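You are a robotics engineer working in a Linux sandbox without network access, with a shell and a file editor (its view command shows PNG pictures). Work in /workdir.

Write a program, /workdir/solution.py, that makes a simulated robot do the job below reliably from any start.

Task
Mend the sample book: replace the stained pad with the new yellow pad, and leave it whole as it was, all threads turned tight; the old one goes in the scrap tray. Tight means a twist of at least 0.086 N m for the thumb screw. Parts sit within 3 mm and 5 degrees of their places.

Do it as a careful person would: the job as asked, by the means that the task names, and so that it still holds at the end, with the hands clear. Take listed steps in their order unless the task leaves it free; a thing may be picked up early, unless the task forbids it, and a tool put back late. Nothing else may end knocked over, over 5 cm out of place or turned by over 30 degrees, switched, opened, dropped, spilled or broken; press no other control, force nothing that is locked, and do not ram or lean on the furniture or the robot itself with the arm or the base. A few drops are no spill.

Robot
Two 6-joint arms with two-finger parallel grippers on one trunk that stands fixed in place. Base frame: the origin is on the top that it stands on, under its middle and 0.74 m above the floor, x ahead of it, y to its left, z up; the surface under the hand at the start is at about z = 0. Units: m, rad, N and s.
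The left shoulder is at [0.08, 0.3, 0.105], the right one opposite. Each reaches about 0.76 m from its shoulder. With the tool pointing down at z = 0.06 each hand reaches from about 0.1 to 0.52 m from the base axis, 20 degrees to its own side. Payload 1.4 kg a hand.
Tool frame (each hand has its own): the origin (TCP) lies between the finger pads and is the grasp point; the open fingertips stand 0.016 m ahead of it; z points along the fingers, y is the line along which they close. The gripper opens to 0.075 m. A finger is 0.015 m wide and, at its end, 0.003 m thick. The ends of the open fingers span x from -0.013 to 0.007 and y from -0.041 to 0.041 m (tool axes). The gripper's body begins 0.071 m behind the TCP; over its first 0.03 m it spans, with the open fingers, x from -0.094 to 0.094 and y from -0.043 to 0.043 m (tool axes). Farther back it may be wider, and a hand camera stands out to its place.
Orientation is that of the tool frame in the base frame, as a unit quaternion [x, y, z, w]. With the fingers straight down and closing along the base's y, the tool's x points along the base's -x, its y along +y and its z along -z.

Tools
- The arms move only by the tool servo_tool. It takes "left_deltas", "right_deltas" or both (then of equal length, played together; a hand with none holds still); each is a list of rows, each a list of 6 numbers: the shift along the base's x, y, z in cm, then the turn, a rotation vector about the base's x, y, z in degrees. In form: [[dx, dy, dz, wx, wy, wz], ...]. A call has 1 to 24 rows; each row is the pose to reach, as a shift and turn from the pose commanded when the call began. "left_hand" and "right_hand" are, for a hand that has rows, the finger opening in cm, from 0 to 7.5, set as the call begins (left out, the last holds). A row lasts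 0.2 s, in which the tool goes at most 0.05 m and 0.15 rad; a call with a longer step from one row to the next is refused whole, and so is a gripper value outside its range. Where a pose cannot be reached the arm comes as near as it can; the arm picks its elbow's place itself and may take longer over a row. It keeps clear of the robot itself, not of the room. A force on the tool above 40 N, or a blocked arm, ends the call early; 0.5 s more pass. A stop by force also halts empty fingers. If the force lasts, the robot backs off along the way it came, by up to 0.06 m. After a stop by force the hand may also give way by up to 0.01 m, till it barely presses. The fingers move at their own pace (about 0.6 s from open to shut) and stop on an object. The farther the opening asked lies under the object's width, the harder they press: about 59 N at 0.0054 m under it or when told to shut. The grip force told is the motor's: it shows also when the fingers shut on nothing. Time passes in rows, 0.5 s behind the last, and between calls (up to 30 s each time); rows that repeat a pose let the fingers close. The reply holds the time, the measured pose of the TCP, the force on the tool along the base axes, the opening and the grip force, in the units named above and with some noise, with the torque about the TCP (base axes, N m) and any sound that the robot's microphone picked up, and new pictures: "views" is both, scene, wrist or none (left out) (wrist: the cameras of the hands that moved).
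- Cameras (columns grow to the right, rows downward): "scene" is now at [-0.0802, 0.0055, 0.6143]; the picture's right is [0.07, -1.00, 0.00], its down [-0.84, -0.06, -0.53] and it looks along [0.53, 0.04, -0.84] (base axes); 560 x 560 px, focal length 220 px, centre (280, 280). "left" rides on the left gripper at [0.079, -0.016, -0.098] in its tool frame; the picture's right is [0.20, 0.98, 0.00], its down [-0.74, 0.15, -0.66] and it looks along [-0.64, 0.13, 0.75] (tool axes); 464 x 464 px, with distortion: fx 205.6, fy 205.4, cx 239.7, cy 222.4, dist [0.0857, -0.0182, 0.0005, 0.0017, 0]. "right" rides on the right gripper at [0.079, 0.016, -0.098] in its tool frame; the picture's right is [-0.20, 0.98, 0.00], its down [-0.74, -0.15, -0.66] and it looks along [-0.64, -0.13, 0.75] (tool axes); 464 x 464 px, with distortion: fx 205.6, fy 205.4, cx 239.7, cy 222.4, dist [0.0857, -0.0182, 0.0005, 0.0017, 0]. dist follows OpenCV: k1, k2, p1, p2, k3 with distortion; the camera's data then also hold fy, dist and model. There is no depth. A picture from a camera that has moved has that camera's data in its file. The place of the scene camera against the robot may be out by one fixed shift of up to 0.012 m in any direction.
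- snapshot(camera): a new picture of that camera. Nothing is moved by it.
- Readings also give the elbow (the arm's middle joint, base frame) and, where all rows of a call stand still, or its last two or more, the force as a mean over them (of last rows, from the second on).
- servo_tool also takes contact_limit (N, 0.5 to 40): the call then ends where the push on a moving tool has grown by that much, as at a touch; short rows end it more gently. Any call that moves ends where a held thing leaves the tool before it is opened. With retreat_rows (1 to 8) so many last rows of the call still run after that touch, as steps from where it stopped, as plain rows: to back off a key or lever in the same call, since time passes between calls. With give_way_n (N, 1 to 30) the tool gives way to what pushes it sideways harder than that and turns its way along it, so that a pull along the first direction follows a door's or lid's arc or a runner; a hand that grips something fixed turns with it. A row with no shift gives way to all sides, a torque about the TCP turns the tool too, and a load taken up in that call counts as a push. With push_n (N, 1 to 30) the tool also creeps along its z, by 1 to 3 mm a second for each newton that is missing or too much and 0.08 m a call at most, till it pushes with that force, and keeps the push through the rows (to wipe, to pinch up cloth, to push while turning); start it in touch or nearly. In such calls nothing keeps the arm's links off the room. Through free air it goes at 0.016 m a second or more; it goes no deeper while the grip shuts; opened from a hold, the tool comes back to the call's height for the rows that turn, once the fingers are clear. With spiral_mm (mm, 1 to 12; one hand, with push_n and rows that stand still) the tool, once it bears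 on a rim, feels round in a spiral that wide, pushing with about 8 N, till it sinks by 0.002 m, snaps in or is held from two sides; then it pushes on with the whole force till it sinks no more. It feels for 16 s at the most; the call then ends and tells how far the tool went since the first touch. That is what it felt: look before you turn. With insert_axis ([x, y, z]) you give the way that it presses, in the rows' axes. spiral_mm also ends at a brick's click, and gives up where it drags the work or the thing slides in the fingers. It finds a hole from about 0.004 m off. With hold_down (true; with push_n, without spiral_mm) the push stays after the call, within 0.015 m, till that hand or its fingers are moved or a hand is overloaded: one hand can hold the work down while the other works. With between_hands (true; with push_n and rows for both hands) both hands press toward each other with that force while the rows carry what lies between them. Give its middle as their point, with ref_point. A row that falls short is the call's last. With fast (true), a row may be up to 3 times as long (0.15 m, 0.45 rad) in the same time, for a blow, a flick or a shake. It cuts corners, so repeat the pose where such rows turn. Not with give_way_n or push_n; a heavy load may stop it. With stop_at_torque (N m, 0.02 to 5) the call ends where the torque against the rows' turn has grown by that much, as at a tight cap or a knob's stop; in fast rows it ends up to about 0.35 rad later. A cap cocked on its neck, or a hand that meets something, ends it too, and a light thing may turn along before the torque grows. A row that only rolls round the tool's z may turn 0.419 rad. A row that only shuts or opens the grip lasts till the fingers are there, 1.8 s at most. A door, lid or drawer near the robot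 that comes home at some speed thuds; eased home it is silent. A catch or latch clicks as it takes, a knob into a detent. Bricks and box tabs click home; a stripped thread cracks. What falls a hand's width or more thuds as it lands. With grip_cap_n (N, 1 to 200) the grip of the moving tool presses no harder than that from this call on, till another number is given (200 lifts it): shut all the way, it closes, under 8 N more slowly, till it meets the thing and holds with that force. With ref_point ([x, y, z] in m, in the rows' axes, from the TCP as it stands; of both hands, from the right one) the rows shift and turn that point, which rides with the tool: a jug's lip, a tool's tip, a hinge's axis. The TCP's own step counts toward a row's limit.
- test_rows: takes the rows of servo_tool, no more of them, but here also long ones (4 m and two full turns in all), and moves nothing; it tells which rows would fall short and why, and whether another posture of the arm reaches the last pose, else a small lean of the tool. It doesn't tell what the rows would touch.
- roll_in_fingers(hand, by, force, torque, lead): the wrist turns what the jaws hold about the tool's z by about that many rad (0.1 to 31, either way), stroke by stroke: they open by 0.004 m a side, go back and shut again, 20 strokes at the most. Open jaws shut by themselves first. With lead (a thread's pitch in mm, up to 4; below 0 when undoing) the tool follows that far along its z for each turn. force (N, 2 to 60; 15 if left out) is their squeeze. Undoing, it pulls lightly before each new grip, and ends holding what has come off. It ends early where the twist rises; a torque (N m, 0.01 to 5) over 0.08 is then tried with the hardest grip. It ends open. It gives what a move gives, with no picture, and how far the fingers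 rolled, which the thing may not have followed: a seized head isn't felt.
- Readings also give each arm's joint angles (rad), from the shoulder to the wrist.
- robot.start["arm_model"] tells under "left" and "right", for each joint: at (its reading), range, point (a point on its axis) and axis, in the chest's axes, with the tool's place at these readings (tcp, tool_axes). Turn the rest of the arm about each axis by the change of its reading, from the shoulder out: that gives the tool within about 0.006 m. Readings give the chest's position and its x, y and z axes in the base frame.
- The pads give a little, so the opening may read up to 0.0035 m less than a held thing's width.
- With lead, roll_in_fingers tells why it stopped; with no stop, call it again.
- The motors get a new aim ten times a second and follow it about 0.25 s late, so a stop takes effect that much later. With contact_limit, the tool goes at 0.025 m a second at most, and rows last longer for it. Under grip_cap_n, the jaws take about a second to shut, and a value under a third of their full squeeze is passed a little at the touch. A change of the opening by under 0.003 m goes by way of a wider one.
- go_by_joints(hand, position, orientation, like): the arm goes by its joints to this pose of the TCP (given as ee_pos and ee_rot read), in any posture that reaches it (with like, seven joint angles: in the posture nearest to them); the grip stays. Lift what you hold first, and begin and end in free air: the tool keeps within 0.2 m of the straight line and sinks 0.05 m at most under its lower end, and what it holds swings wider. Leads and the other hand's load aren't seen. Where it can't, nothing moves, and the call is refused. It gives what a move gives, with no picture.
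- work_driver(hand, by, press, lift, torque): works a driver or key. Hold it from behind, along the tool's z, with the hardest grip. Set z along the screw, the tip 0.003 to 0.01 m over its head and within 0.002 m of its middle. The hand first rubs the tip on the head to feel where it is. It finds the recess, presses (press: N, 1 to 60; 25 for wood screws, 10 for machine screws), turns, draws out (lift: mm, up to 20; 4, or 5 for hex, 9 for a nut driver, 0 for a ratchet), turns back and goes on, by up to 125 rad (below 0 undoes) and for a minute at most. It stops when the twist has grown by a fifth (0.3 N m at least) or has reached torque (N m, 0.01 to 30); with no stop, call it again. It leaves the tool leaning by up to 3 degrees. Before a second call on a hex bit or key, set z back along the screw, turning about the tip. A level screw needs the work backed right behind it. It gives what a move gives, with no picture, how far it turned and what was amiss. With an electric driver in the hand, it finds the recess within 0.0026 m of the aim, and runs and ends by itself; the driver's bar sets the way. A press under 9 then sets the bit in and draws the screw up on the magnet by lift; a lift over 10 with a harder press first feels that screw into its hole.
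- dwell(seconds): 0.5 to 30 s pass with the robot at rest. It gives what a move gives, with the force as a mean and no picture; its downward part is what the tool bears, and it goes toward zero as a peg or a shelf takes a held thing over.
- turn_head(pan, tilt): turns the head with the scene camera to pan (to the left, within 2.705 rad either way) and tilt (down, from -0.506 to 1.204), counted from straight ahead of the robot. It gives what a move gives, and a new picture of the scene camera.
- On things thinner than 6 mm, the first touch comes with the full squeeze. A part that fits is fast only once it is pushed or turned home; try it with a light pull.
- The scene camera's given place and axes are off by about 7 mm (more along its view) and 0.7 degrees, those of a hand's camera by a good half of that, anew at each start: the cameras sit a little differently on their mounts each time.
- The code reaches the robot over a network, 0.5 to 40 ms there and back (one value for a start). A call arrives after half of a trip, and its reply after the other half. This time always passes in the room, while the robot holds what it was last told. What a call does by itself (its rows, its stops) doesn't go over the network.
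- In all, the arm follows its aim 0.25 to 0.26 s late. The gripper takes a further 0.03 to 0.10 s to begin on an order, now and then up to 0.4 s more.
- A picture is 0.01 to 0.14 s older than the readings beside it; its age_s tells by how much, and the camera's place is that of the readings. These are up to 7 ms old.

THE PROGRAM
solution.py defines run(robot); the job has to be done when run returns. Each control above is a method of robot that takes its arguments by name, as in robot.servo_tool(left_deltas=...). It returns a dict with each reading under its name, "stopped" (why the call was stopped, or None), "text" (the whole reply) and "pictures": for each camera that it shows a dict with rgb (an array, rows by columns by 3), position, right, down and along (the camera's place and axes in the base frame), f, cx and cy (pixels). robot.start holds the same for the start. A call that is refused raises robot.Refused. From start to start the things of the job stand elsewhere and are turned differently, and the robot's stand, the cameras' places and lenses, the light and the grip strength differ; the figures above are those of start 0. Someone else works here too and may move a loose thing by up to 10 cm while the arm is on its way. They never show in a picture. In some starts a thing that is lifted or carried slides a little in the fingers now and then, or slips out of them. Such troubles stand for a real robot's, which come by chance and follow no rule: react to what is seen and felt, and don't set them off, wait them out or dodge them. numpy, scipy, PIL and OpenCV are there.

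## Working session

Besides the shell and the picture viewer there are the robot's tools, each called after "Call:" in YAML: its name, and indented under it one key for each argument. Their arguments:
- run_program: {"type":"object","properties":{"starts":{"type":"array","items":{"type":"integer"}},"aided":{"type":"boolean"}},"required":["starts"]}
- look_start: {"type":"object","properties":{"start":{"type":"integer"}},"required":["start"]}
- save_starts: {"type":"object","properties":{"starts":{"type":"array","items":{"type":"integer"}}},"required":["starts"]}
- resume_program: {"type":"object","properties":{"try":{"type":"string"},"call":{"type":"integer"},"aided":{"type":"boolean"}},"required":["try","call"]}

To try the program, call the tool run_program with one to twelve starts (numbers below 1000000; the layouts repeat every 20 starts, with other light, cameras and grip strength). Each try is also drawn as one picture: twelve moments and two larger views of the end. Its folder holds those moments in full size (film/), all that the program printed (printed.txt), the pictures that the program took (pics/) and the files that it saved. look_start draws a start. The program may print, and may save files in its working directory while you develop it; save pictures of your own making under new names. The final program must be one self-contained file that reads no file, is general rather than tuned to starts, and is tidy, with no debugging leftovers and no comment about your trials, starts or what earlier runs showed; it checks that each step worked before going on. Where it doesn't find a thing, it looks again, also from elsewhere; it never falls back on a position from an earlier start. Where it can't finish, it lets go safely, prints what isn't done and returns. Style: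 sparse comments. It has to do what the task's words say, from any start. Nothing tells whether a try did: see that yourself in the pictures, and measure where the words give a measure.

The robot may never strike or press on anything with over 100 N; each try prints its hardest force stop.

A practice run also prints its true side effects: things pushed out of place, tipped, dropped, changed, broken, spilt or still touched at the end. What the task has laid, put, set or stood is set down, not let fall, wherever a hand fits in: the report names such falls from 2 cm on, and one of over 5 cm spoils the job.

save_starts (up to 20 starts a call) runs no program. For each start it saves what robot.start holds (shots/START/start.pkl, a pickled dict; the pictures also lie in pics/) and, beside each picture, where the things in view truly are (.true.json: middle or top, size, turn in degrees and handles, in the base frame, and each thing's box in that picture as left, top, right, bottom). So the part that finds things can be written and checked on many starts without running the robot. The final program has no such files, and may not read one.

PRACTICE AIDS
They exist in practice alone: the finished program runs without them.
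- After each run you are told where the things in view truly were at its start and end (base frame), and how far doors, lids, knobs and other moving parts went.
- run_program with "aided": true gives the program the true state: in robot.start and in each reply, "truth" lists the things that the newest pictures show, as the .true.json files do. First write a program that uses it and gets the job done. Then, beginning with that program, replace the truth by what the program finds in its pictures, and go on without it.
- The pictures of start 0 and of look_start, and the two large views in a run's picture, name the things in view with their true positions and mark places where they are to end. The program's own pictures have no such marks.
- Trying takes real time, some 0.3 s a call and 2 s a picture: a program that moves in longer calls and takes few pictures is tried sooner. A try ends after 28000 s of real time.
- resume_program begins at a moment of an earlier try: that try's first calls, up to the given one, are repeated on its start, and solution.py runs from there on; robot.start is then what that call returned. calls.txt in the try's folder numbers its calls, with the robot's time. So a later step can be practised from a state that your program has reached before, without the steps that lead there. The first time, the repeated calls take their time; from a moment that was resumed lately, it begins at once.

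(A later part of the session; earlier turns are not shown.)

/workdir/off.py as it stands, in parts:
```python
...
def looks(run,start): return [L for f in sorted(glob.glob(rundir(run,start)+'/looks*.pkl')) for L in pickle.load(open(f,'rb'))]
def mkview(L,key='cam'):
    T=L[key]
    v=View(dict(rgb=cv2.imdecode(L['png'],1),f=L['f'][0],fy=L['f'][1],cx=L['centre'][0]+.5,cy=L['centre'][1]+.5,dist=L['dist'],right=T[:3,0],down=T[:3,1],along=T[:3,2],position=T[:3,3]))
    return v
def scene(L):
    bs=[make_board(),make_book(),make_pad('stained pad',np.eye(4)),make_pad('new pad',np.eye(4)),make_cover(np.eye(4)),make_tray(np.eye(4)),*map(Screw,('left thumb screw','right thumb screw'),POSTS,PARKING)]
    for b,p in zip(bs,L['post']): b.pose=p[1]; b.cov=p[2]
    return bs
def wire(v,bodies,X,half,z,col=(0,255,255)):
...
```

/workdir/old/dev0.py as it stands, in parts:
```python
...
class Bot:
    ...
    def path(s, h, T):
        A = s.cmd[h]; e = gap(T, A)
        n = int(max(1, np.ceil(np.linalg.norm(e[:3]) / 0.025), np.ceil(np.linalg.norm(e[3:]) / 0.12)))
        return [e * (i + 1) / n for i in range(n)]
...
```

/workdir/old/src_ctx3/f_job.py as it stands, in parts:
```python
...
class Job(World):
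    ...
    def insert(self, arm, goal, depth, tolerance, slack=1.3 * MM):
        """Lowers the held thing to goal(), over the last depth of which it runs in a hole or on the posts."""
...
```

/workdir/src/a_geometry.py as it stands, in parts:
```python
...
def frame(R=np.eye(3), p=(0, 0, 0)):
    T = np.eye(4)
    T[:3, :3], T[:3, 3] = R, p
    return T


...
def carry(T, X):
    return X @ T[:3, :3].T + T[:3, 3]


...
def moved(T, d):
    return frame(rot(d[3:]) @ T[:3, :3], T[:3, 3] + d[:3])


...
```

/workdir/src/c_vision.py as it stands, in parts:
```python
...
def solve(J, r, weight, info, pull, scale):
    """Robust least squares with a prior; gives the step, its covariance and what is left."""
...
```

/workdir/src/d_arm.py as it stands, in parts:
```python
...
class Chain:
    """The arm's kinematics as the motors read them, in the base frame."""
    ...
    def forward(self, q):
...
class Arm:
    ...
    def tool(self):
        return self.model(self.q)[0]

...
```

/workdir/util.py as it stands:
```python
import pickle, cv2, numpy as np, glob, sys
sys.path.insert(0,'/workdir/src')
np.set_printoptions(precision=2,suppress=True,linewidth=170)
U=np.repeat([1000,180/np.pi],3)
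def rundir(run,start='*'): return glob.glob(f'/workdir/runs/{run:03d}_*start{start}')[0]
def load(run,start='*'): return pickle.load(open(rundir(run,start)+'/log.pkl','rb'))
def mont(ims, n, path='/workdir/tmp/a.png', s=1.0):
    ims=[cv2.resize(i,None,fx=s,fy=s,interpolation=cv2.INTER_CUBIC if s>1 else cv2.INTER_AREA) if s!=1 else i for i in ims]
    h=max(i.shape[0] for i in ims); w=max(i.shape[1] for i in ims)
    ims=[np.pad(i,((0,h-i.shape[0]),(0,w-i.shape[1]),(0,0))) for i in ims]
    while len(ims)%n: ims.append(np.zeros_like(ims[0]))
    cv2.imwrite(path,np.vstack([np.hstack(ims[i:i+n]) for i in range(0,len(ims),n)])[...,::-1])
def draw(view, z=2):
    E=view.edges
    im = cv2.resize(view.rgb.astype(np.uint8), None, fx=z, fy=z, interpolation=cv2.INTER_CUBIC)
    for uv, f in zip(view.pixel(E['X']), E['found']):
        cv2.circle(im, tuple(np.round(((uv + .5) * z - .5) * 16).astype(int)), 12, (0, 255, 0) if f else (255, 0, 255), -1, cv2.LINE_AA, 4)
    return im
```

```bash
cd /workdir; sed -n 464,490p runs/022_start9/notes.txt | cut -c1-220; ls runs/022_start9 | head -50
```

```text
1293 HUNT right thumb screw [  70.74 -129.33   20.03] tilt 52 head -66 ev 1436/1885 true ([70, -130, 20], 106.0, 48)
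1299 look r [  73.2 -140.4   58.6] jump [-1.1  1.   1.   0.   0.   0.1] book [-0.9  0.5 -0.   0.1] w0 work:411/0.68 book:76/0.66 stai:46/0.48 new :27/1.00 cove:42/0.40 scra:144/0.39 left:9/0.56 righ:38/0.76
1301 look r [  74.3 -140.    38.5] jump [ 0.2  0.   0.4  0.  -0.   0. ] book [-0.8  0.5 -0.   0.1] w0 work:378/0.67 book:62/0.74 stai:22/0.00 new :20/1.00 cove:27/0.56 scra:119/0.15 left:2/1.00 righ:39/0.85
1310 look r [  75.5 -140.7   31.2] jump [ 0.8 -1.2 -0.3  0.   0.  -0.2] book [-0.8  0.5 -0.   0.1] w0 work:346/0.67 book:61/0.70 stai:17/0.00 new :21/1.00 cove:18/0.61 scra:104/0.18 righ:38/0.95
1312 look r [  75.4 -140.8   31.2] jump [ 0.2 -0.2 -0.1 -0.1 -0.  -0. ] book [-0.9  0.5 -0.   0.1] w1 work:351/0.66 book:53/0.74 stai:17/0.00 new :20/1.00 cove:29/0.38 scra:105/0.17 righ:14/0.79
1312 picked up, slant -16 skew -0.00 [  69.57 -127.18   18.49   31.56   44.33  -56.49] true ([71, -130, 20], 104.0, 49)
1320 look r [111.  -24.2  53.8] jump [ 0.9 -1.  -1.7  0.   0.2 -0.3] book [-0.8  0.4 -0.   0.1] w1 work:359/0.72 book:53/0.53 new :20/1.00 cove:55/0.89 scra:5/0.00
1333 look r [ 90.8 -47.3  48.8] jump [-2.   1.9 -0.7  0.   0.1  0.3] book [-0.8  0.4 -0.   0.1] w1 work:376/0.69 book:39/0.59 stai:25/0.88 new :10/1.00 cove:25/0.64 scra:91/0.07
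1347 look r [ 87.7 -56.3  55.9] jump [ 1.  -0.6  0.7  0.1 -0.1 -0.1] book [-0.8  0.3 -0.   0.1] w0 work:413/0.83 book:23/0.57 stai:45/0.71 new :5/1.00 cove:9/1.00 scra:100/0.00
1362 look r [ 95.1 -41.4  52. ] jump [-1.1  1.2 -0.4  0.   0.1  0.2] book [-0.8  0.3 -0.   0.1] w0 work:349/0.47 book:35/0.66 stai:22/0.82 new :7/1.00 cove:18/0.61 scra:84/0.03
1376 look r [102.6 -35.2  54.9] jump [ 0.5 -0.4  0.3 -0.1 -0.1  0.1] book [-0.8  0.3 -0.   0.1] w0 work:332/0.77 book:38/0.50 stai:12/1.00 new :11/1.00 cove:21/0.52 scra:63/0.00
1389 above [-2.45 -5.16 13.92 -0.14  0.21  2.78] true ([109, -31, 41], 143.0, 1)
1389 TROUBLE Trouble('the right thumb screw could not be brought over its place')
1393 look r [  70.1 -143.2   47.8] jump [ 0.7 -1.2  1.5 -0.1 -0.  -0.3] book [-0.8  0.3 -0.   0.1] w0 work:380/0.69 book:43/0.88 stai:39/0.21 new :21/0.95 cove:27/0.26 scra:143/0.22 left:2/0.00
1402 look r [  64.4 -127.4   94.6] jump [ 0.2  0.9 -0.5  0.2  0.   0.1] book [-0.8  0.3 -0.   0.1] w0 work:426/0.73 book:53/0.23 stai:101/0.35 new :8/1.00 cove:20/0.70 scra:99/0.00
1404 look r [  61.4 -125.2   94.3] jump [-0.7  0.2 -0.1 -0.1  0.1  0. ] book [-0.8  0.3 -0.   0.1] w1 work:491/0.71 book:88/0.77 new :17/0.00 cove:145/0.07 scra:52/0.00 left:12/0.58
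1406 look r [  62.  -127.3   87.4] jump [ 0.2  0.4 -0.4 -0.  -0.   0. ] book [-0.8  0.2 -0.   0.1] w0 work:438/0.83 stai:100/0.09 cove:67/0.85 scra:102/0.00
1406 HUNT right thumb screw [  66.92 -130.01   20.03] tilt 52 head -64 ev 1466/1906 true ([67, -130, 20], 109.0, 49)
1411 look r [  71.5 -143.7   56.4] jump [-0.4 -0.2  0.3 -0.1 -0.1  0.1] book [-0.8  0.2 -0.   0.1] w1 work:401/0.70 book:69/0.64 stai:46/0.20 new :27/0.96 cove:34/0.47 scra:150/0.27 left:13/0.92 righ:36/0.81
1413 look r [  72.2 -142.5   36.9] jump [ 0.3 -0.   0.3  0.1 -0.  -0.1] book [-0.7  0.2 -0.   0.1] w1 work:360/0.68 book:57/0.56 stai:26/0.00 new :21/1.00 cove:19/0.74 scra:126/0.22 left:1/1.00 righ:34/0.79
1414 TROUBLE Trouble('the right arm was stopped: stopped in row 2 (right hand): the force on the tool passed its limit at 40 N (the readings are from after the stop); the commanded pose is now the measured one')
1418 look r [  76.5 -137.9   63.8] jump [ 0.3 -1.   0.2 -0.   0.  -0.2] book [-0.7  0.2 -0.   0.1] w0 work:397/0.77 book:74/0.64 stai:44/0.50 new :28/0.96 cove:40/0.40 scra:144/0.39 left:9/0.44 righ:38/0.74
1420 look r [  74.3 -137.1   41. ] jump [ 0.   0.  -0.1 -0.   0.  -0. ] book [-0.7  0.2 -0.   0.1] w0 work:380/0.67 book:67/0.67 stai:23/0.00 new :23/1.00 cove:30/0.57 scra:121/0.17 left:3/0.67 righ:34/0.65
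1421 TROUBLE Trouble('the right arm was stopped: stopped in row 2 (right hand): the force on the tool passed its limit at 40 N (the readings are from after the stop); the commanded pose is now the measured one')
1426 look r [  70.2 -137.5   60.3] jump [-1.2  1.8  0.1 -0.  -0.   0.2] book [-0.7  0.2 -0.   0. ] w1 work:394/0.73 book:77/0.66 stai:47/0.47 new :29/0.97 cove:37/0.59 scra:152/0.42 left:13/0.46 righ:38/0.76
1428 look r [  71.7 -139.4   38.1] jump [ 0.2 -0.  -0.1  0.   0.  -0. ] book [-0.7  0.2 -0.   0. ] w0 work:370/0.67 book:62/0.66 stai:25/0.00 new :21/1.00 cove:25/0.52 scra:126/0.23 left:1/1.00 righ:34/0.68
1436 look r [  72.6 -141.    30.8] jump [ 0.7 -1.1 -0.3  0.  -0.  -0.1] book [-0.7  0.2 -0.   0. ] w0 work:331/0.67 book:54/0.70 stai:22/0.00 new :17/1.00 cove:18/0.78 scra:114/0.20 righ:33/0.82
calls.txt
film
film.png
fit
hunt0264.jpg
hunt0324.jpg
hunt0331.jpg
hunt0395.jpg
hunt0402.jpg
hunt0443.jpg
hunt0637.jpg
hunt0685.jpg
hunt0721.jpg
hunt0756.jpg
hunt0792.jpg
hunt1214.jpg
hunt1260.jpg
hunt1293.jpg
hunt1406.jpg
hunt1523.jpg
hunt1558.jpg
hunt1590.jpg
log.pkl
looks00.pkl
looks01.pkl
looks02.pkl
looks03.pkl
looks04.pkl
notes.txt
pics
printed.txt
solution.py
start.pkl
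state_begun.pkl
state_begunr.pkl
state_board.pkl
state_cover.pkl
state_covered.pkl
state_inl.pkl
state_inr.pkl
state_old.pkl
state_overc.pkl
state_overl.pkl
state_overn.pkl
state_overr.pkl
state_parkedl.pkl
state_parkedr.pkl
state_stacked.pkl
state_tightl.pkl
```

```bash
cd /workdir; cat > tmp/q.py <<'E'
import sys; sys.path.insert(0,'/workdir')
from util import *
run,start,a,b=map(int,sys.argv[1:5]); h=sys.argv[5]
for n,name,kw,r in load(run,start):
    if a<=n<=b and h+'_ee_pos' in r:
        d=kw.get(h+'_deltas')
        print(n,name[:5],np.array(r[h+'_joint angles'])[[0,1,3,4,5,6]].round(3).tolist(),(np.array(r[h+'_ee_pos'])*1000).round(1),np.array(r[h+'_ft_force']).round(),'%.1f'%(r[h+'_gripper_width']*1000),len(d) if d else '',[l[:150] for l in r['text'].split('\n') if not any(l.startswith(p) for p in ('time_s', 'left_', 'right_', 'chest', 'head pan'))][:2])
E
python tmp/q.py 22 9 1312 1340 right; python tmp/q.py 22 9 1408 1422 right; python -c "
import pickle; s=pickle.load(open('runs/022_start9/start.pkl','rb')); print(s['arm_model']['right']['range'])"
```

```text
1313 servo [0.449, 0.534, 1.487, 1.056, 0.927, -1.539] [405.8 -62.   47. ] [ 1.  0. -2.] 20.5 9 ["right joints allow a turn about the tool's z of: [3.665, -0.349]"]
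1314 servo [0.449, 0.517, 1.485, 1.056, 0.927, -1.539] [406.6 -61.2  54.3] [ 5.  1. -2.] 20.5 9 ["right joints allow a turn about the tool's z of: [3.665, -0.349]"]
1315 servo [0.45, 0.515, 1.485, 1.058, 0.927, -1.539] [406.5 -61.1  54.6] [ 3. -0. -3.] 20.5 5 ["right joints allow a turn about the tool's z of: [3.665, -0.349]"]
1316 servo [0.449, 0.504, 1.379, 1.187, 0.927, -1.541] [405.2 -61.9  85. ] [-1. -1. -3.] 20.5 9 ["right joints allow a turn about the tool's z of: [3.665, -0.349]"]
1317 servo [0.449, 0.483, 1.379, 1.187, 0.927, -1.539] [406.  -61.6  93.4] [ 4.  2. -1.] 20.5 9 ["right joints allow a turn about the tool's z of: [3.665, -0.349]"]
1318 servo [0.911, 0.984, 0.525, 1.508, 1.815, -1.759] [441.8  57.7 103.7] [2. 5. 2.] 20.5 16 ["right joints allow a turn about the tool's z of: [0.0, -0.175]"]
1319 servo [0.915, 0.986, 0.691, 1.393, 1.815, -1.759] [438.9  57.4  60.6] [ 2.  2. -0.] 20.5 11 ["right joints allow a turn about the tool's z of: [0.175, -0.175]"]
1321 servo [0.915, 0.983, 0.621, 1.422, 1.815, -1.759] [442.2  62.4  80.6] [-4. -6. -0.] 20.5 2 ["right joints allow a turn about the tool's z of: [0.175, -0.175]"]
1322 servo [0.909, 1.047, 0.532, 1.491, 1.801, -1.758] [441.3  60.1  69.7] [-5. -6. -4.] 20.5 2 ["right joints allow a turn about the tool's z of: [0.0, -0.175]"]
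1323 servo [0.909, 1.075, 0.466, 1.501, 1.798, -1.752] [445.7  65.8  73.4] [-6. -8. -3.] 20.5 2 ["right joints allow a turn about the tool's z of: [0.0, -0.175]"]
1324 servo [0.911, 1.08, 0.482, 1.504, 1.798, -1.749] [442.6  64.1  66.4] [-1. -2. -1.] 20.5 2 ['right hand out of reach, approached as far as the arm can: row 1 (row 1: joint 4 at its end (1 is at the shoulder); short by 0.019 m and 0.052 rad)', "right joints allow a turn about the tool's z of: [0.0, -0.175]"]
1325 servo [0.909, 1.084, 0.538, 1.501, 1.799, -1.744] [438.   55.8  50.1] [ 6.  9. -1.] 20.5 2 ["right joints allow a turn about the tool's z of: [0.0, -0.175]"]
1326 servo [0.909, 1.031, 0.574, 1.499, 1.799, -1.738] [435.6  53.   66.3] [3. 4. 1.] 20.5 2 ["right joints allow a turn about the tool's z of: [0.0, -0.175]"]
1327 servo [0.909, 1.033, 0.609, 1.497, 1.798, -1.74] [432.4  48.2  56.7] [ 6. 10.  3.] 20.5 2 ["right joints allow a turn about the tool's z of: [0.0, -0.175]"]
1328 servo [0.908, 1.0, 0.632, 1.497, 1.799, -1.744] [431.2  44.9  66.4] [3. 6. 2.] 20.5 2 ["right joints allow a turn about the tool's z of: [0.0, -0.175]"]
1329 servo [0.906, 1.0, 0.668, 1.491, 1.791, -1.749] [427.4  41.6  56.3] [5. 7. 1.] 20.5 2 ["right joints allow a turn about the tool's z of: [0.175, -0.175]"]
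1330 servo [0.904, 0.969, 0.71, 1.487, 1.791, -1.752] [424.5  37.   60.8] [5. 7. 1.] 20.5 2 ["right joints allow a turn about the tool's z of: [0.175, -0.175]"]
1331 servo [0.904, 0.948, 0.733, 1.477, 1.791, -1.77] [424.   36.4  64.7] [2. 4. 0.] 20.5 2 ["right joints allow a turn about the tool's z of: [0.175, -0.175]"]
1332 servo [0.904, 0.949, 0.77, 1.471, 1.791, -1.784] [420.6  32.6  54.9] [6. 9. 2.] 20.5 2 ["right joints allow a turn about the tool's z of: [0.175, -0.175]"]
1334 servo [0.906, 0.942, 0.789, 1.405, 1.819, -1.77] [430.4  37.9  55.3] [6. 9. 2.] 20.5 16 ["right joints allow a turn about the tool's z of: [0.349, -0.175]"]
1335 servo [0.908, 0.906, 0.817, 1.393, 1.819, -1.778] [429.3  38.2  65.9] [4. 6. 2.] 20.5 2 ["right joints allow a turn about the tool's z of: [0.349, -0.175]"]
1336 servo [0.906, 0.906, 0.834, 1.391, 1.812, -1.794] [427.7  36.5  60.8] [3. 6. 0.] 20.5 2 ["right joints allow a turn about the tool's z of: [0.349, -0.175]"]
1337 servo [0.906, 0.902, 0.841, 1.391, 1.813, -1.806] [427.   35.9  60.8] [4. 6. 0.] 20.5 2 ["right joints allow a turn about the tool's z of: [0.349, -0.175]"]
1338 servo [0.906, 0.897, 0.853, 1.391, 1.812, -1.819] [426.   34.3  59.4] [ 3.  3. -0.] 20.5 2 ["right joints allow a turn about the tool's z of: [0.349, -0.175]"]
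1339 servo [0.906, 0.887, 0.871, 1.388, 1.813, -1.829] [424.   33.2  59.8] [6. 8. 1.] 20.5 2 ["right joints allow a turn about the tool's z of: [0.524, -0.175]"]
1340 servo [0.906, 0.874, 0.89, 1.382, 1.813, -1.841] [422.9  31.4  60.4] [6. 6. 2.] 20.5 2 ["right joints allow a turn about the tool's z of: [0.524, -0.175]"]
1408 servo [0.496, 0.6, 1.162, 1.267, 1.108, -0.756] [402.9 -60.9  96.8] [1. 1. 0.] 39.6 20 ["right joints allow a turn about the tool's z of: [2.967, -1.222]"]
1409 servo [0.443, 0.545, 1.292, 1.295, 0.93, -1.62] [406.2 -65.1  91. ] [ 0.  1. -2.] 39.6 14 ["right joints allow a turn about the tool's z of: [3.84, -0.349]"]
1410 servo [0.443, 0.546, 1.412, 1.173, 0.93, -1.618] [404.3 -65.5  60.4] [3. 1. 1.] 39.6 8 ["right joints allow a turn about the tool's z of: [3.84, -0.349]"]
1412 servo [0.445, 0.552, 1.484, 1.079, 0.925, -1.607] [404.5 -63.5  40.7] [-1.  0. -0.] 39.6 10 ["right joints allow a turn about the tool's z of: [3.84, -0.349]"]
1414 servo [0.449, 0.574, 1.482, 1.077, 0.92, -1.606] [402.2 -62.2  32.7] [-1. -0.  0.] 39.6 2 ["right joints allow a turn about the tool's z of: [3.84, -0.349]", 'stops so far: 1, the hardest at 40 N']
1415 servo [0.449, 0.539, 1.295, 1.267, 0.92, -1.597] [407.8 -59.2  93. ] [ 0. -1. -1.] 39.6 13 ["right joints allow a turn about the tool's z of: [3.84, -0.349]", 'stops so far: 1, the hardest at 40 N']
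1416 servo [0.45, 0.529, 1.295, 1.267, 0.92, -1.595] [408.1 -59.   97.3] [ 3.  0. -0.] 39.6 4 ["right joints allow a turn about the tool's z of: [3.84, -0.349]", 'stops so far: 1, the hardest at 40 N']
1417 servo [0.452, 0.531, 1.408, 1.141, 0.92, -1.588] [408.  -57.7  67.8] [-3. -2.  0.] 39.6 9 ["right joints allow a turn about the tool's z of: [3.84, -0.349]", 'stops so far: 1, the hardest at 40 N']
1419 servo [0.457, 0.55, 1.471, 1.066, 0.92, -1.581] [405.7 -56.6  45. ] [-1. -0.  1.] 39.6 13 ["right joints allow a turn about the tool's z of: [3.84, -0.349]", 'stops so far: 1, the hardest at 40 N']
1421 servo [0.457, 0.578, 1.471, 1.068, 0.932, -1.581] [404.5 -58.8  33. ] [-0. -0.  2.] 39.6 2 ["right joints allow a turn about the tool's z of: [3.84, -0.349]", 'stops so far: 2, the hardest at 40 N']
1422 servo [0.461, 0.557, 1.286, 1.271, 0.932, -1.574] [406.4 -57.2  87.7] [3. 1. 0.] 39.6 12 ["right joints allow a turn about the tool's z of: [3.665, -0.349]", 'stops so far: 2, the hardest at 40 N']
[[-2.58309, 3.01942], [-1.53589, 2.05949], [0.0, 0.0], [0.03491, 3.05433], [-1.53589, 1.53589], [0.03491, 3.10669], [-2.05949, 2.05949]]
```

```bash
cd /workdir; cat > tmp/mm.py <<'E'
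import sys; sys.path.insert(0,'/workdir')
from off import *
for run,st in ((22,9),(22,1),(22,15)):
    S=pickle.load(open(rundir(run,st)+'/start.pkl','rb'))
    for h in ('left','right'):
        c=Chain(S,h); D=[];Q=[]
        print(st,h,'points',((c.points-[0,.3*(1 if h=='left' else -1),0])*1000).round(1).tolist(),'tcp',c.tool[:3,3]*1000, c.rest.round(3).tolist())
        print('   axes',c.axes.round(4).tolist())
        for n,name,kw,r in load(run,st):
            if h+'_ee_pos' not in r: continue
            q=np.array(r[h+'_joint angles'])[JOINTS]; T=frame(Rotation.from_quat(r[h+'_ee_rot']).as_matrix(),r[h+'_ee_pos'])
            D.append(gap(T,c.forward(q)[0])*U); Q.append(q)
        D=np.array(D); print('   mean',D.mean(0),'sd',D.std(0),'max',np.abs(D).max(0))
E
python tmp/mm.py
```

```text
9 left points [[60.0, 0.1, 64.0], [80.0, -0.2, 104.9], [189.9, -1.4, 345.0], [441.8, -4.3, 356.9], [481.1, -4.8, 282.8], [441.5, -4.7, 247.6]] tcp [397.1 294.  116.8] [0.012, 0.429, 1.334, 1.381, 1.561, 0.013]
   axes [[0.0, 0.0, -1.0], [0.0116, 0.9999, 0.0], [0.0116, 0.9999, 0.0], [0.0116, 0.9999, 0.0], [0.9999, -0.0116, -0.0031], [0.0032, 0.01, 0.9999]]
   mean [ 0.02 -0.08  0.1   0.   -0.    0.  ] sd [0.24 0.24 0.26 0.06 0.07 0.06] max [0.75 0.8  0.9  0.19 0.25 0.23]
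9 right points [[60.0, 0.1, 64.0], [80.0, 0.3, 104.9], [193.0, 1.2, 343.5], [444.4, 3.3, 364.1], [483.1, 3.6, 289.7], [443.3, 3.6, 254.8]] tcp [ 397.9 -294.6  124.3] [0.008, 0.443, 1.287, 1.423, 1.559, 0.013]
   axes [[0.0, 0.0, 1.0], [-0.0082, 1.0, 0.0], [-0.0082, 1.0, 0.0], [-0.0082, 1.0, 0.0], [-0.9999, -0.0082, 0.0107], [-0.0107, 0.0114, -0.9999]]
   mean [-0.26 -0.14 -0.03 -0.04  0.09  0.03] sd [0.29 0.16 0.22 0.07 0.12 0.05] max [0.81 0.78 0.7  0.2  0.26 0.26]
1 left points [[59.9, 0.0, 64.2], [79.9, -0.3, 105.1], [190.4, -1.5, 344.9], [442.3, -4.4, 357.2], [481.4, -4.8, 282.9], [441.7, -4.7, 247.9]] tcp [396.9 293.8 117.1] [0.012, 0.432, 1.33, 1.385, 1.561, 0.014]
   axes [[0.0, 0.0, -1.0], [0.0114, 0.9999, 0.0], [0.0114, 0.9999, 0.0], [0.0114, 0.9999, 0.0], [0.9999, -0.0114, -0.0057], [0.0058, 0.0101, 0.9999]]
   mean [ 0.15 -0.03  0.01  0.   -0.03  0.01] sd [0.25 0.2  0.25 0.05 0.07 0.06] max [0.85 0.7  0.71 0.19 0.18 0.19]
1 right points [[59.9, 0.0, 64.2], [79.9, 0.2, 105.1], [193.0, 1.2, 343.7], [444.3, 3.5, 364.4], [483.2, 3.9, 290.1], [443.4, 3.9, 255.1]] tcp [ 398.3 -294.3  124.5] [0.009, 0.443, 1.286, 1.421, 1.559, 0.015]
   axes [[0.0, 0.0, 1.0], [-0.0091, 1.0, 0.0], [-0.0091, 1.0, 0.0], [-0.0091, 1.0, 0.0], [-0.9999, -0.0091, 0.0086], [-0.0087, 0.0117, -0.9999]]
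   mean [ 0.08 -0.01 -0.07  0.   -0.01 -0.  ] sd [0.21 0.21 0.24 0.05 0.07 0.06] max [0.83 0.87 0.77 0.22 0.2  0.21]
15 left points [[59.9, 0.1, 64.0], [79.9, -0.1, 104.9], [190.3, -1.2, 344.8], [442.2, -3.8, 357.2], [481.5, -4.2, 283.1], [441.8, -4.3, 247.9]] tcp [397.4 293.6 117.1] [0.01, 0.431, 1.33, 1.383, 1.556, 0.014]
   axes [[0.0, 0.0, -1.0], [0.0101, 0.9999, 0.0], [0.0101, 0.9999, 0.0], [0.0101, 0.9999, 0.0], [0.9999, -0.0101, -0.0031], [0.0033, 0.0145, 0.9999]]
   mean [ 0.12 -0.09  0.07  0.01  0.01 -0.  ] sd [0.25 0.24 0.25 0.07 0.07 0.07] max [0.97 0.88 0.83 0.25 0.23 0.19]
15 right points [[59.9, 0.1, 64.0], [79.9, 0.3, 104.9], [193.2, 1.3, 343.4], [444.5, 3.5, 364.2], [483.0, 3.8, 289.7], [443.0, 3.8, 254.9]] tcp [ 397.3 -294.6  124.5] [0.009, 0.443, 1.285, 1.427, 1.56, 0.014]
   axes [[0.0, 0.0, 1.0], [-0.0086, 1.0, 0.0], [-0.0086, 1.0, 0.0], [-0.0086, 1.0, 0.0], [-0.9999, -0.0086, 0.0136], [-0.0136, 0.0104, -0.9999]]
   mean [-0.01 -0.29  0.23  0.05 -0.03 -0.01] sd [0.12 0.1  0.08 0.04 0.04 0.04] max [0.54 0.61 0.58 0.17 0.17 0.2 ]
```

```bash
cd /workdir; cat > tmp/cm.py <<'E'
import sys; sys.path.insert(0,'/workdir')
from off import *
run,st,a,b=map(int,sys.argv[1:5]); h=sys.argv[5]
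S=pickle.load(open(rundir(run,st)+'/start.pkl','rb')); c=Chain(S,h)
def told(r): return frame(Rotation.from_quat(r[h+'_ee_rot']).as_matrix(),r[h+'_ee_pos'])
def ik(T,q):
    q=q.copy()
    for _ in range(30):
        P,J=c.forward(q); q+=np.linalg.solve(J.T@J+1e-7*np.eye(6),J.T@gap(T,P)).clip(-.2,.2)
    return q
aim=told(S)
for n,name,kw,r in load(run,st):
    if h+'_ee_pos' not in r: continue
    q=np.array(r[h+'_joint angles'])[JOINTS]; d=kw.get(h+'_deltas')
    if d:
        rows=[moved(aim,np.array(x)/np.repeat([100,1/DEG],3)) for x in d]; aim=rows[-1]
        if a<=n<=b: print(n,q.round(3).tolist(),'cmd-q',((ik(aim,q)-q)*1000).round().astype(int),'pulse',((ik(rows[0],q)-pq)*1000).round().astype(int) if len(d)==2 else '', 'S' if 'short by' in r['text'] else '')
        if r['stopped']: aim=told(r)
    pq=q
E
python tmp/cm.py 22 9 1305 1345 right;python tmp/cm.py 22 9 1405 1425 right; python - <<'E'
import sys; sys.path.insert(0,'/workdir')
from util import *
for d in sorted(glob.glob('runs/0[12]*/log.pkl')):
    for n,name,kw,r in pickle.load(open(d,'rb')):
        if 'short by' in r['text']: print(d[5:16],n,len(kw.get('left_deltas') or kw.get('right_deltas') or []),r['stopped'],[l[:330] for l in r['text'].split('\n') if 'short by' in l or 'commanded' in l])
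E
```

```text
1305 [0.449, 0.546, 1.513, 1.009, 0.927, -1.539] cmd-q [-18 -28  37  -5  -9 -21] pulse [-32 -28  37  -7  -9 -21] 
1306 [0.449, 0.546, 1.518, 1.002, 0.927, -1.539] cmd-q [-18 -28  32   0  -9 -21] pulse [-33 -28  37  -7  -9 -21] 
1307 [0.449, 0.546, 1.518, 1.002, 0.927, -1.539] cmd-q [-18 -28  37  -4  -8 -21] pulse [-33 -28  37  17  -8 -21] 
1308 [0.449, 0.539, 1.522, 1.002, 0.927, -1.538] cmd-q [-18 -23  33  -3  -8 -22] pulse [-33 -68  37  17  -8 -21] 
1309 [0.447, 0.541, 1.522, 1.0, 0.927, -1.538] cmd-q [-16 -27  36  -6  -9 -21] pulse [-33  22  36  -8  -9 -21] 
1311 [0.447, 0.541, 1.522, 1.002, 0.925, -1.539] cmd-q [-16 -27  36  -8  -7 -20] pulse  
1313 [0.449, 0.534, 1.487, 1.056, 0.927, -1.539] cmd-q [-18 -38  18  11 -10 -21] pulse  
1314 [0.449, 0.517, 1.485, 1.056, 0.927, -1.539] cmd-q [-17 -55  35  -3  -9 -21] pulse  
1315 [0.45, 0.515, 1.485, 1.058, 0.927, -1.539] cmd-q [-17 -54  33  -5  -8 -21] pulse  
1316 [0.449, 0.504, 1.379, 1.187, 0.927, -1.541] cmd-q [-16 -39  13  14  -8 -21] pulse  
1317 [0.449, 0.483, 1.379, 1.187, 0.927, -1.539] cmd-q [-16 -52  29   1  -9 -23] pulse  
1318 [0.911, 0.984, 0.525, 1.508, 1.815, -1.759] cmd-q [ -6 -83 156 -71   9 -17] pulse  
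1319 [0.915, 0.986, 0.691, 1.393, 1.815, -1.759] cmd-q [ -6 -81 111 -58   8 -17] pulse  
1321 [0.915, 0.983, 0.621, 1.422, 1.815, -1.759] cmd-q [ -8 -42 106 -37   0 -20] pulse [  5 -81  36 -16  15 -20] 
1322 [0.909, 1.047, 0.532, 1.491, 1.801, -1.758] cmd-q [ -7 -84 128 -60  -1 -11] pulse [-27  31  60  32 -38   7] 
1323 [0.909, 1.075, 0.466, 1.501, 1.798, -1.752] cmd-q [ -9 -55 103 -10  -2 -11] pulse [  5  16  61  16 -26  15] 
1324 [0.911, 1.08, 0.482, 1.504, 1.798, -1.749] cmd-q [-12 -28  21  11  -5  -4] pulse [  4  17  65  31 -26  22] S
1325 [0.909, 1.084, 0.538, 1.501, 1.799, -1.744] cmd-q [-19 -62  -6  29  -5 -11] pulse [ -8 -25  63  35  14  19] 
1326 [0.909, 1.031, 0.574, 1.499, 1.799, -1.738] cmd-q [-17 -32  12   3   5 -16] pulse [  -1 -121   17   -5   24   16] 
1327 [0.909, 1.033, 0.609, 1.497, 1.798, -1.74] cmd-q [-21 -57  12 -10  -5 -22] pulse [ -6 -18  56 -31  -6 -23] 
1328 [0.908, 1.0, 0.632, 1.497, 1.799, -1.744] cmd-q [-18 -40  22 -12   1 -19] pulse [  -3 -104   13  -25   22  -23] 
1329 [0.906, 1.0, 0.668, 1.491, 1.791, -1.749] cmd-q [-19 -55   9  -4   0 -19] pulse [ -6 -15  53 -32 -30 -23] 
1330 [0.904, 0.969, 0.71, 1.487, 1.791, -1.752] cmd-q [-15 -41   1  -6   5 -21] pulse [ -2 -98   9 -28  27 -24] 
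1331 [0.904, 0.948, 0.733, 1.477, 1.791, -1.77] cmd-q [-17 -43  18   0   1 -17] pulse [ -1 -84   5 -30  25 -50] 
1332 [0.904, 0.949, 0.77, 1.471, 1.791, -1.784] cmd-q [-18 -58   5  -3  -2 -20] pulse [ -3 -13  50 -37  25 -46] 
1334 [0.906, 0.942, 0.789, 1.405, 1.819, -1.77] cmd-q [-13 -59  13 -53   6 -11] pulse  
1335 [0.908, 0.906, 0.817, 1.393, 1.819, -1.778] cmd-q [-16 -40   9  -1  -3 -23] pulse [  1 -94  -2 -34  -4 -42] 
1336 [0.906, 0.906, 0.834, 1.391, 1.812, -1.794] cmd-q [-16 -56  21 -11  -2 -19] pulse [ -3 -11  44 -40 -29 -48] 
1337 [0.906, 0.902, 0.841, 1.391, 1.813, -1.806] cmd-q [-17 -61  29 -12  -2 -22] pulse [ -1 -76  -6 -35  26 -45] 
1338 [0.906, 0.897, 0.853, 1.391, 1.812, -1.819] cmd-q [-17 -60  24 -12  -1 -19] pulse [ -2 -76 -10 -34  -3 -44] 
1339 [0.906, 0.887, 0.871, 1.388, 1.813, -1.829] cmd-q [-17 -57  17  -9  -1 -22] pulse [ -1 -78 -12 -35  28 -42] 
1340 [0.906, 0.874, 0.89, 1.382, 1.813, -1.841] cmd-q [-16 -53  16  -6   1 -20] pulse [  0 -76 -12 -34  29 -44] 
1341 [0.906, 0.866, 0.908, 1.377, 1.813, -1.852] cmd-q [-16 -56  17  -6   1 -23] pulse [ -1 -74 -12 -34  28 -45] 
1342 [0.906, 0.855, 0.927, 1.372, 1.815, -1.866] cmd-q [-16 -55  15  -7   0 -20] pulse [  0 -75 -13 -34  30 -46] 
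1343 [0.906, 0.852, 0.937, 1.37, 1.817, -1.878] cmd-q [-16 -62  23 -10  -2 -22] pulse [ -1 -74 -14 -34  28 -46] 
1344 [0.906, 0.841, 0.955, 1.365, 1.82, -1.888] cmd-q [-16 -57  15  -6  -3 -23] pulse [  0 -78 -14 -33  28 -45] 
1345 [0.908, 0.829, 0.972, 1.361, 1.819, -1.901] cmd-q [-17 -54  16  -7  -1 -21] pulse [  0 -76 -15 -34  -3 -48] 
1405 [0.546, 0.588, 1.192, 1.271, 1.546, 0.951] cmd-q [ -13   40 -133  102   16    1] pulse  
1407 [0.546, 0.517, 1.288, 1.178, 1.546, 0.951] cmd-q [ -11   19 -104   89   11   -1] pulse  
1408 [0.496, 0.6, 1.162, 1.267, 1.108, -0.756] cmd-q [-11  -2 -57  55   0 -37] pulse  
1409 [0.443, 0.545, 1.292, 1.295, 0.93, -1.62] cmd-q [-15 -24 -37  29  -4  12] pulse  
1410 [0.443, 0.546, 1.412, 1.173, 0.93, -1.618] cmd-q [-13 -19 -30  13  -7  15] pulse  
1412 [0.445, 0.552, 1.484, 1.079, 0.925, -1.607] cmd-q [-13 -10 -30  15  -7  12] pulse  
1414 [0.449, 0.574, 1.482, 1.077, 0.92, -1.606] cmd-q [-15 -24 -28  16  -1   3] pulse [  4  57 -19  -9 -23  31] 
1415 [0.449, 0.539, 1.295, 1.267, 0.92, -1.597] cmd-q [  3 -13  -4   5   3  11] pulse  
1416 [0.45, 0.529, 1.295, 1.267, 0.92, -1.595] cmd-q [ 3 -9 -6  3  2 15] pulse  
1417 [0.452, 0.531, 1.408, 1.141, 0.92, -1.588] cmd-q [ 2  2  2 -3  2  9] pulse  
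1419 [0.457, 0.55, 1.471, 1.066, 0.92, -1.581] cmd-q [ 1  7  4 -8  2  3] pulse  
1421 [0.457, 0.578, 1.471, 1.068, 0.932, -1.581] cmd-q [  6 -13   1  -7   2   9] pulse [  6  78   9  14  44 -15] 
1422 [0.461, 0.557, 1.286, 1.271, 0.932, -1.574] cmd-q [  1 -14  -8   9   4   4] pulse  
1423 [0.464, 0.545, 1.286, 1.269, 0.932, -1.564] cmd-q [  2 -26  -6  -4   4   4] pulse  
1424 [0.459, 0.536, 1.293, 1.276, 0.932, -1.587] cmd-q [-2 -8 -6 12 -9 -3] pulse  
1425 [0.459, 0.538, 1.41, 1.159, 0.932, -1.585] cmd-q [ -6   3  -2  -2 -12  -8] pulse  
017_start7/ 459 20 None ['left hand out of reach, approached as far as the arm can: row 2 (row 2: joint 6 at its end (1 is at the shoulder); short by 0.002 m and 0.192 rad)']
018_start1/ 508 2 None ['left hand out of reach, approached as far as the arm can: row 2 (row 2: joint 6 at its end (1 is at the shoulder); short by 0.0 m and 0.0 rad)']
022_start9/ 1324 2 None ['right hand out of reach, approached as far as the arm can: row 1 (row 1: joint 4 at its end (1 is at the shoulder); short by 0.019 m and 0.052 rad)']
```

```bash
cd /workdir; cat > tmp/cm2.py <<'E'
import sys; sys.path.insert(0,'/workdir')
from off import *
run,st=map(int,sys.argv[1:3]); h=sys.argv[3]; k=int(sys.argv[4])
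S=pickle.load(open(rundir(run,st)+'/start.pkl','rb')); c=Chain(S,h)
def told(r): return frame(Rotation.from_quat(r[h+'_ee_rot']).as_matrix(),r[h+'_ee_pos'])
aim=told(S); buf=[]
for n,name,kw,r in load(run,st):
    if h+'_ee_pos' not in r: continue
    d=kw.get(h+'_deltas')
    if r['stopped']: print(n,'STOP',h if d else 'other',r['stopped'][:150])
    if d:
        rows=[moved(aim,np.array(x)/np.repeat([100,1/DEG],3)) for x in d]; aim=rows[-1]
        buf.append(gap(aim,told(r))*U)
        if len(buf)==k: print(n,np.median(buf,0).round(1)); buf=[]
        if r['stopped']: aim=told(r)
E
python tmp/cm2.py 22 9 right 12; python tmp/cm2.py 22 15 left 90; python tmp/cm2.py 22 9 left 60
```

```text
255 STOP other stopped in row 14 (left hand): the held thing left the tool; the commanded pose is now the measured one
310 [-1.1  2.   3.3  0.4 -0.4  0.3]
317 STOP right stopped in row 17 (right hand): the held thing left the tool; the commanded pose is now the measured one
330 [-1.1 -7.1  0.5  0.  -0.5  0.2]
347 [-1.4 -5.6 -0.   0.1 -0.2  0.5]
365 [-1.4 -6.9  1.6 -0.  -0.3  0.4]
388 STOP other stopped in row 13 (left hand): the held thing left the tool; the commanded pose is now the measured one
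434 STOP other stopped in row 2 (left hand): the held thing left the tool; the commanded pose is now the measured one
629 STOP other stopped in row 9 (left hand): the held thing left the tool; the commanded pose is now the measured one
1255 [-2.3 -8.4  2.1 -0.1  0.   0.3]
1272 [-1.5 -7.9  1.4  0.5 -0.4  0.1]
1287 [-0.7 -7.4  3.4  0.2 -0.4  0.3]
1304 [-1.7 -7.9  3.2  0.8 -0.5 -0. ]
1318 [-2.3 -7.3  2.7  0.6 -0.5  0. ]
1331 [ 4.9 -7.3 13.5  0.8 -0.9  0.1]
1344 [ 5.5 -4.9 21.6  1.9 -1.4  0.2]
1357 [ 5.4 -3.9 21.3  1.9 -1.5  0.2]
1370 [ 6.  -4.3 20.7  1.8 -1.6  0.1]
1383 [ 6.  -4.8 19.8  1.8 -1.5 -0.1]
1396 [ 6.2 -3.9 17.3  1.5 -1.4 -0.2]
1412 [ 6.9 -4.  18.   0.8 -1.2 -1.1]
1414 STOP right stopped in row 2 (right hand): the force on the tool passed its limit at 40 N (the readings are from after the stop); the commanded pose is now the me
1421 STOP right stopped in row 2 (right hand): the force on the tool passed its limit at 40 N (the readings are from after the stop); the commanded pose is now the me
1429 [ 0.4  0.3  4.6  0.2 -0.2 -0.2]
1443 [ 1.2  1.   3.3  0.5 -0.2 -0.2]
1458 [ 1.   0.8  3.7  0.3 -0.4 -0.2]
1525 [-0.3  0.9  3.7  0.6 -0.5 -0.2]
1541 [ 0.6  1.8  6.8  1.1 -0.4 -0. ]
1555 [ 0.6  1.   5.7  0.6 -0.5 -0.1]
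1573 [ 1.4  0.4  3.5  0.6 -0.5 -0.1]
1587 [ 0.8  0.8  3.   0.5 -0.1 -0.1]
122 [-0.4 -2.2  0.7 -0.7  0.  -0.4]
239 [-0.9 -2.9  2.9 -0.9  0.  -0.3]
396 [-0.3 -1.6  1.5 -0.3  0.  -0.1]
507 [-0.1 -1.6  1.8 -0.2 -0.  -0.1]
607 [-0.  -1.6  2.  -0.3 -0.1 -0.1]
706 [-0.1 -1.2  2.  -0.2 -0.  -0. ]
808 [-0.1 -1.2  2.  -0.2 -0.  -0. ]
915 [-0.1 -1.2  1.9 -0.2  0.  -0. ]
1030 [ 0.1 -1.   2.4 -0.5 -0.2  0.2]
1143 [ 0.3 -1.6  3.  -0.8 -0.2  0.3]
1249 [ 0.2 -1.5  3.1 -0.9 -0.2  0.5]
1373 [ 0.5 -0.7  3.1 -0.6 -0.2  0.4]
1484 [ 1.  -0.7  2.1 -0.5 -0.1  0.2]
1601 [ 1.1 -0.5  2.6 -0.7 -0.2  0.3]
1719 [ 1.1  0.1  2.8 -0.8 -0.2  0.4]
1829 [ 1.5  0.3  0.5 -0.4 -0.1  0.2]
1935 [ 1.8  0.8 -0.3  0.  -0.5  0.2]
2035 [ 1.   0.3  1.2 -0.3 -0.3  0.2]
2142 [ 2.6  0.2  2.3 -0.3 -0.7  0.3]
86 [-0.6 -2.   0.5 -0.6 -0.2 -0.4]
159 [-1.  -1.5  1.6 -0.5 -0.2 -0.3]
234 [-1.2 -1.9  3.2 -0.8 -0.2 -0.3]
255 STOP left stopped in row 14 (left hand): the held thing left the tool; the commanded pose is now the measured one
317 STOP other stopped in row 17 (right hand): the held thing left the tool; the commanded pose is now the measured one
383 [-1.5  2.9  1.6 -0.2 -0.3 -0.7]
388 STOP left stopped in row 13 (left hand): the held thing left the tool; the commanded pose is now the measured one
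434 STOP left stopped in row 2 (left hand): the held thing left the tool; the commanded pose is now the measured one
467 [ 0.7 -2.8 -1.5  0.1  0.1  0.1]
543 [ 0.8 -0.9 -0.  -0.  -0.1  0.1]
619 [ 0.6 -0.7 -0.1  0.1 -0.1  0.1]
629 STOP left stopped in row 9 (left hand): the held thing left the tool; the commanded pose is now the measured one
699 [ 0.6 -0.8  0.9 -0.3 -0.4  0.1]
775 [ 1.3  0.5  2.8 -0.3 -0.6  0.2]
847 [ 1.4  0.1  4.  -0.2 -0.7  0.2]
926 [ 0.5  0.3  2.3 -0.4 -0.6  0.3]
1010 [ 0.7  0.2  3.6 -0.5 -0.6  0.2]
1087 [ 0.6  0.7  2.3 -0.4 -0.6  0.4]
1158 [ 0.9  0.9  0.8  0.  -0.5  0.3]
1244 [ 0.1  0.3  1.3 -0.1 -0.2  0.2]
1414 STOP other stopped in row 2 (right hand): the force on the tool passed its limit at 40 N (the readings are from after the stop); the commanded pose is now the me
1421 STOP other stopped in row 2 (right hand): the force on the tool passed its limit at 40 N (the readings are from after the stop); the commanded pose is now the me
1608 [-1.  -1.   3.8 -0.7 -0.5 -0. ]
```

```bash
cd /workdir; for s in 1 9 15; do echo == $s; awk '/CHECKPOINT overc/{f=1} /CHECKPOINT covered/{f=0} f' runs/022_start$s/notes.txt | grep -E " (down|above|stacked) " | cut -c1-120; awk '/CHECKPOINT overc/{f=1} /CHECKPOINT covered/{f=0} f' runs/022_start$s/notes.txt | grep look | sed -n '3p;$p' | cut -c1-200; done
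```

```text
== 1
371 above [ 0.39 -0.25  6.01  0.16  0.02 -0.  ] true ([1, -2, 51], 0.0, 0)
373 down [ 0.07 -0.04  3.07 -0.06  0.31 -0.01] true ([1, -2, 48], 0.0, 0)
386 above [-0.19 -0.44  6.62 -0.14 -0.18  0.02] true ([1, -2, 51], 0.0, 0)
388 down [-0.5  -0.11  3.06 -0.12  0.21  0.02] true ([0, -2, 48], 0.0, 0)
397 above [ 0.57 -1.05  5.69 -0.31 -0.14  0.02] true ([1, -3, 50], 0.0, 0)
399 down [ 0.34 -0.88  2.99 -0.02  0.3   0.02] true ([1, -2, 48], 0.0, 0)
419 above [ 0.96  0.44  6.12 -0.37 -0.05 -0.01] true ([2, -2, 50], 0.0, 0)
421 down [ 0.82  0.45  3.36 -0.36  0.27 -0.02] true ([2, -2, 48], 0.0, 0)
432 above [-0.25 -0.13  6.47 -0.55 -0.22 -0.01] true ([1, -3, 51], 0.0, 1)
434 down [-0.55 -0.18  3.51 -0.45  0.23 -0.04] true ([0, -3, 48], 0.0, 0)
457 above [ 0.94 -0.63  5.82 -1.34 -0.73 -0.01] true ([2, -5, 49], 0.0, 1)
459 down [ 0.78 -0.55  4.02 -1.11 -0.57 -0.04] true ([2, -5, 48], 0.0, 1)
481 above [-0.2   0.91  6.62 -0.24 -0.36 -0.13] true ([1, -2, 51], 0.0, 1)
483 down [-0.72  0.16  0.51  0.09  0.17 -0.06] true ([0, -1, 45], 0.0, 1)
490 stacked 0.70 [-0.61  0.01  0.36  0.17  0.39  0.06] true ([0, -1, 45], 0.0, 0)
369 look l [ 1.2  0.9 62.2] jump [ 0.3 -0.1  0.1 -0.  -0.1  0. ] book [ 0.5 -1.  -0.   0.1] w1 work:325/0.77 book:37/0.08 cove:212/0.70 scra:1/0.00 left:38/0.61 righ:29/0.62
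490 look l [-1.2  1.7 74.1] jump [ 0.3  0.2 -1.2  0.1  0.1  0.1] book [ 0.5 -1.  -0.   0.1] w0 work:317/0.79 cove:281/0.70 scra:11/0.00 left:34/0.59 righ:26/0.50
== 9
477 above [ 0.36 -0.13  5.81 -0.15 -0.33 -0.07] true ([-1, -3, 51], 0.0, 1)
479 down [ 0.05 -0.16  3.26  0.22 -0.01 -0.06] true ([-1, -3, 48], 0.0, 0)
488 above [-0.03 -0.22  6.19 -0.57 -0.18 -0.07] true ([-1, -3, 51], 0.0, 1)
490 down [-0.24 -0.21  2.79 -0.1   0.17 -0.12] true ([-1, -3, 48], 0.0, 0)
501 above [ 0.28 -0.73  5.47 -0.35 -0.36 -0.03] true ([-1, -4, 50], 0.0, 1)
503 down [-0.   -0.73  3.25 -0.12 -0.17 -0.01] true ([-1, -4, 48], 0.0, 1)
543 above [ 0.6   0.02  5.86  0.11 -0.2   0.05] true ([0, -2, 51], 0.0, 0)
545 down [-0.02 -0.23  2.91  0.38  0.07 -0.04] true ([-1, -2, 48], 0.0, 0)
553 above [-0.38 -0.33  6.04 -0.28 -0.06 -0.09] true ([-1, -3, 51], 0.0, 0)
555 down [-0.66 -0.38  2.88  0.1   0.25 -0.05] true ([-1, -2, 48], 0.0, 0)
562 above [ 1.19 -0.48  5.59 -0.49 -0.42 -0.02] true ([0, -3, 50], 0.0, 1)
564 down [ 0.89 -0.49  2.77 -0.18 -0.11 -0.02] true ([0, -3, 48], 0.0, 0)
595 above [-0.08  0.23  5.92  0.15 -0.19 -0.06] true ([-1, -1, 51], 0.0, 0)
597 down [-0.69  0.89  0.25  0.27  0.42 -0.06] true ([-1, -1, 45], 0.0, 0)
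604 stacked 0.77 [-0.59  0.71  0.3   0.19  0.48 -0.06] true ([-1, -1, 45], 0.0, 0)
477 look l [-0.8  0.9 62. ] jump [-0.  -0.1  0.1  0.1 -0.1 -0.1] book [-1.2 -1.3  0.  -0.1] w0 work:319/0.80 cove:292/0.72 scra:11/0.00 left:40/0.72 righ:31/0.68
604 look l [-1.   1.9 73.8] jump [ 0.   0.2 -0.7  0.1  0.   0. ] book [-1.2 -1.3  0.  -0.1] w0 work:314/0.80 cove:311/0.77 scra:25/0.00 left:37/0.57 righ:29/0.55
== 15
372 above [ 0.36 -0.16  4.84  0.26  0.53  0.04] true ([0, -1, 50], 0.0, 1)
374 down [-0.01  0.16  1.39  0.58  0.79  0.07] true ([0, -1, 46], 0.0, 1)
384 above [-0.29 -0.38  5.54  0.21  0.6   0.08] true ([-1, -1, 50], 0.0, 1)
386 down [-0.69  0.09  1.63  0.72  0.94  0.08] true ([-1, -1, 47], 0.0, 1)
398 above [ 0.14 -1.26  5.98 -0.06  0.25 -0.01] true ([0, -3, 51], 0.0, 0)
400 down [-0.01 -1.12  2.93  0.09  0.52  0.09] true ([0, -2, 48], 0.0, 1)
424 above [ 0.56 -0.12  5.96 -0.1   0.1   0.03] true ([0, -1, 51], 0.0, 0)
426 down [0.16 0.48 1.26 0.48 0.56 0.03] true ([0, -1, 46], 0.0, 1)
434 above [-0.71 -0.5   5.69  0.24  0.34  0.18] true ([-1, -2, 51], 0.0, 1)
436 down [-0.95 -0.06  1.47  0.62  0.76  0.22] true ([-1, -1, 46], 0.0, 1)
460 above [ 0.91 -0.98  6.25 -0.09  0.23  0.08] true ([1, -2, 51], 0.0, 1)
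462 down [ 0.76 -0.67  3.16  0.01  0.64  0.1 ] true ([1, -2, 48], 0.0, 1)
472 above [-0.12  0.69  6.34 -0.26  0.69  0.05] true ([0, -1, 51], 0.0, 1)
474 down [-0.53  1.14  1.54  0.29  1.14  0.04] true ([-1, 0, 46], 0.0, 2)
541 above [-0.64 -1.58  6.6   0.22  0.66  0.08] true ([-1, -3, 51], 0.0, 1)
543 down [-0.66 -1.44  3.36 -0.11  1.1   0.08] true ([-1, -2, 48], 0.0, 1)
599 above [ 1.03 -0.29  5.65  0.27  0.54  0.05] true ([1, -1, 50], 0.0, 1)
601 down [ 0.98 -0.17  3.16 -0.05  0.88  0.07] true ([1, -1, 48], 0.0, 1)
650 above [-1.04 -0.35  6.72  0.23  0.6   0.03] true ([-1, -2, 51], 0.0, 1)
652 down [-1.25 -0.12  3.23  0.18  0.99  0.08] true ([-2, -1, 48], 0.0, 1)
720 above [ 0.16 -2.1   6.12 -0.25  0.12 -0.01] true ([0, -3, 51], 0.0, 0)
722 down [-0.06 -1.4   3.33  0.06  0.42 -0.08] true ([0, -2, 48], 0.0, 0)
751 above [ 0.36  0.53  6.3   0.18  0.37 -0.05] true ([0, -1, 51], 0.0, 0)
753 down [ 0.02  1.14  1.67  0.91  0.8  -0.04] true ([0, 0, 46], 0.0, 1)
803 above [-1.57 -1.55  6.55  0.21  0.54 -0.02] true ([-2, -3, 51], 0.0, 0)
805 down [-1.74 -1.32  3.29  0.12  0.96  0.  ] true ([-2, -3, 48], 0.0, 1)
869 above [ 1.38 -0.97  6.6   0.03  0.11  0.02] true ([1, -2, 51], 0.0, 0)
871 down [ 0.98 -0.71  3.2   0.06  0.48  0.01] true ([1, -2, 48], 0.0, 0)
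883 down [-0.87  0.2   0.64  0.22  0.33  0.04] true ([29, 225, 22], 0.0, 1)
917 above [ 0.13 -0.66  6.19 -0.02  0.26 -0.07] true ([0, -2, 51], 0.0, 1)
919 down [-0.24 -0.13  0.73 -0.06  0.82 -0.02] true ([-1, -1, 45], 0.0, 1)
925 stacked 0.67 [-0.38 -0.11  0.26  0.22 -0.16 -0.11] true ([-1, -1, 45], 0.0, 0)
374 look l [-0.5  1.6 59. ] jump [-0.2 -0.   0.4 -0.  -0.  -0. ] book [-0.6 -0.8 -0.  -0.1] w0 work:282/0.98 cove:254/0.69 scra:2/0.00 left:41/0.71 righ:31/0.81
925 look l [ 0.2  0.5 79.9] jump [-0.5  0.2 -0.2  0.1  0.1 -0. ] book [-0.7 -0.8 -0.  -0.1] w0 work:283/0.95 stai:1/0.00 cove:263/0.67 scra:24/0.00 left:36/0.61 righ:27/0.67
```

```bash
cd /workdir; cat > tmp/cv.py <<'E'
import sys; sys.path.insert(0,'/workdir')
from off import *
ims=[]; cache={}
for a in sys.argv[1:]:
    run,start,n=map(int,a.split(':'))
    if (run,start) not in cache: cache[run,start]=looks(run,start)
    L=min(cache[run,start],key=lambda L:abs(L['n']-n)); v=mkview(L); bs=scene(L)
    c=bs[4]; X=lambda p:carry(c.pose,np.array(p)*MM)*1000
    ims+=[wire(v,[c],(v.pose[:3,3]+v.pose[:3,2]*.2)*1000,232,1)[::1], wire(v,[c,bs[1]],X([10,62,4]),58,4), wire(v,[c],X([0,-60,4]),39,6)]
mont(ims,3)
E
python tmp/cv.py 22:1:371 22:9:477
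```

```text
(no output)
```

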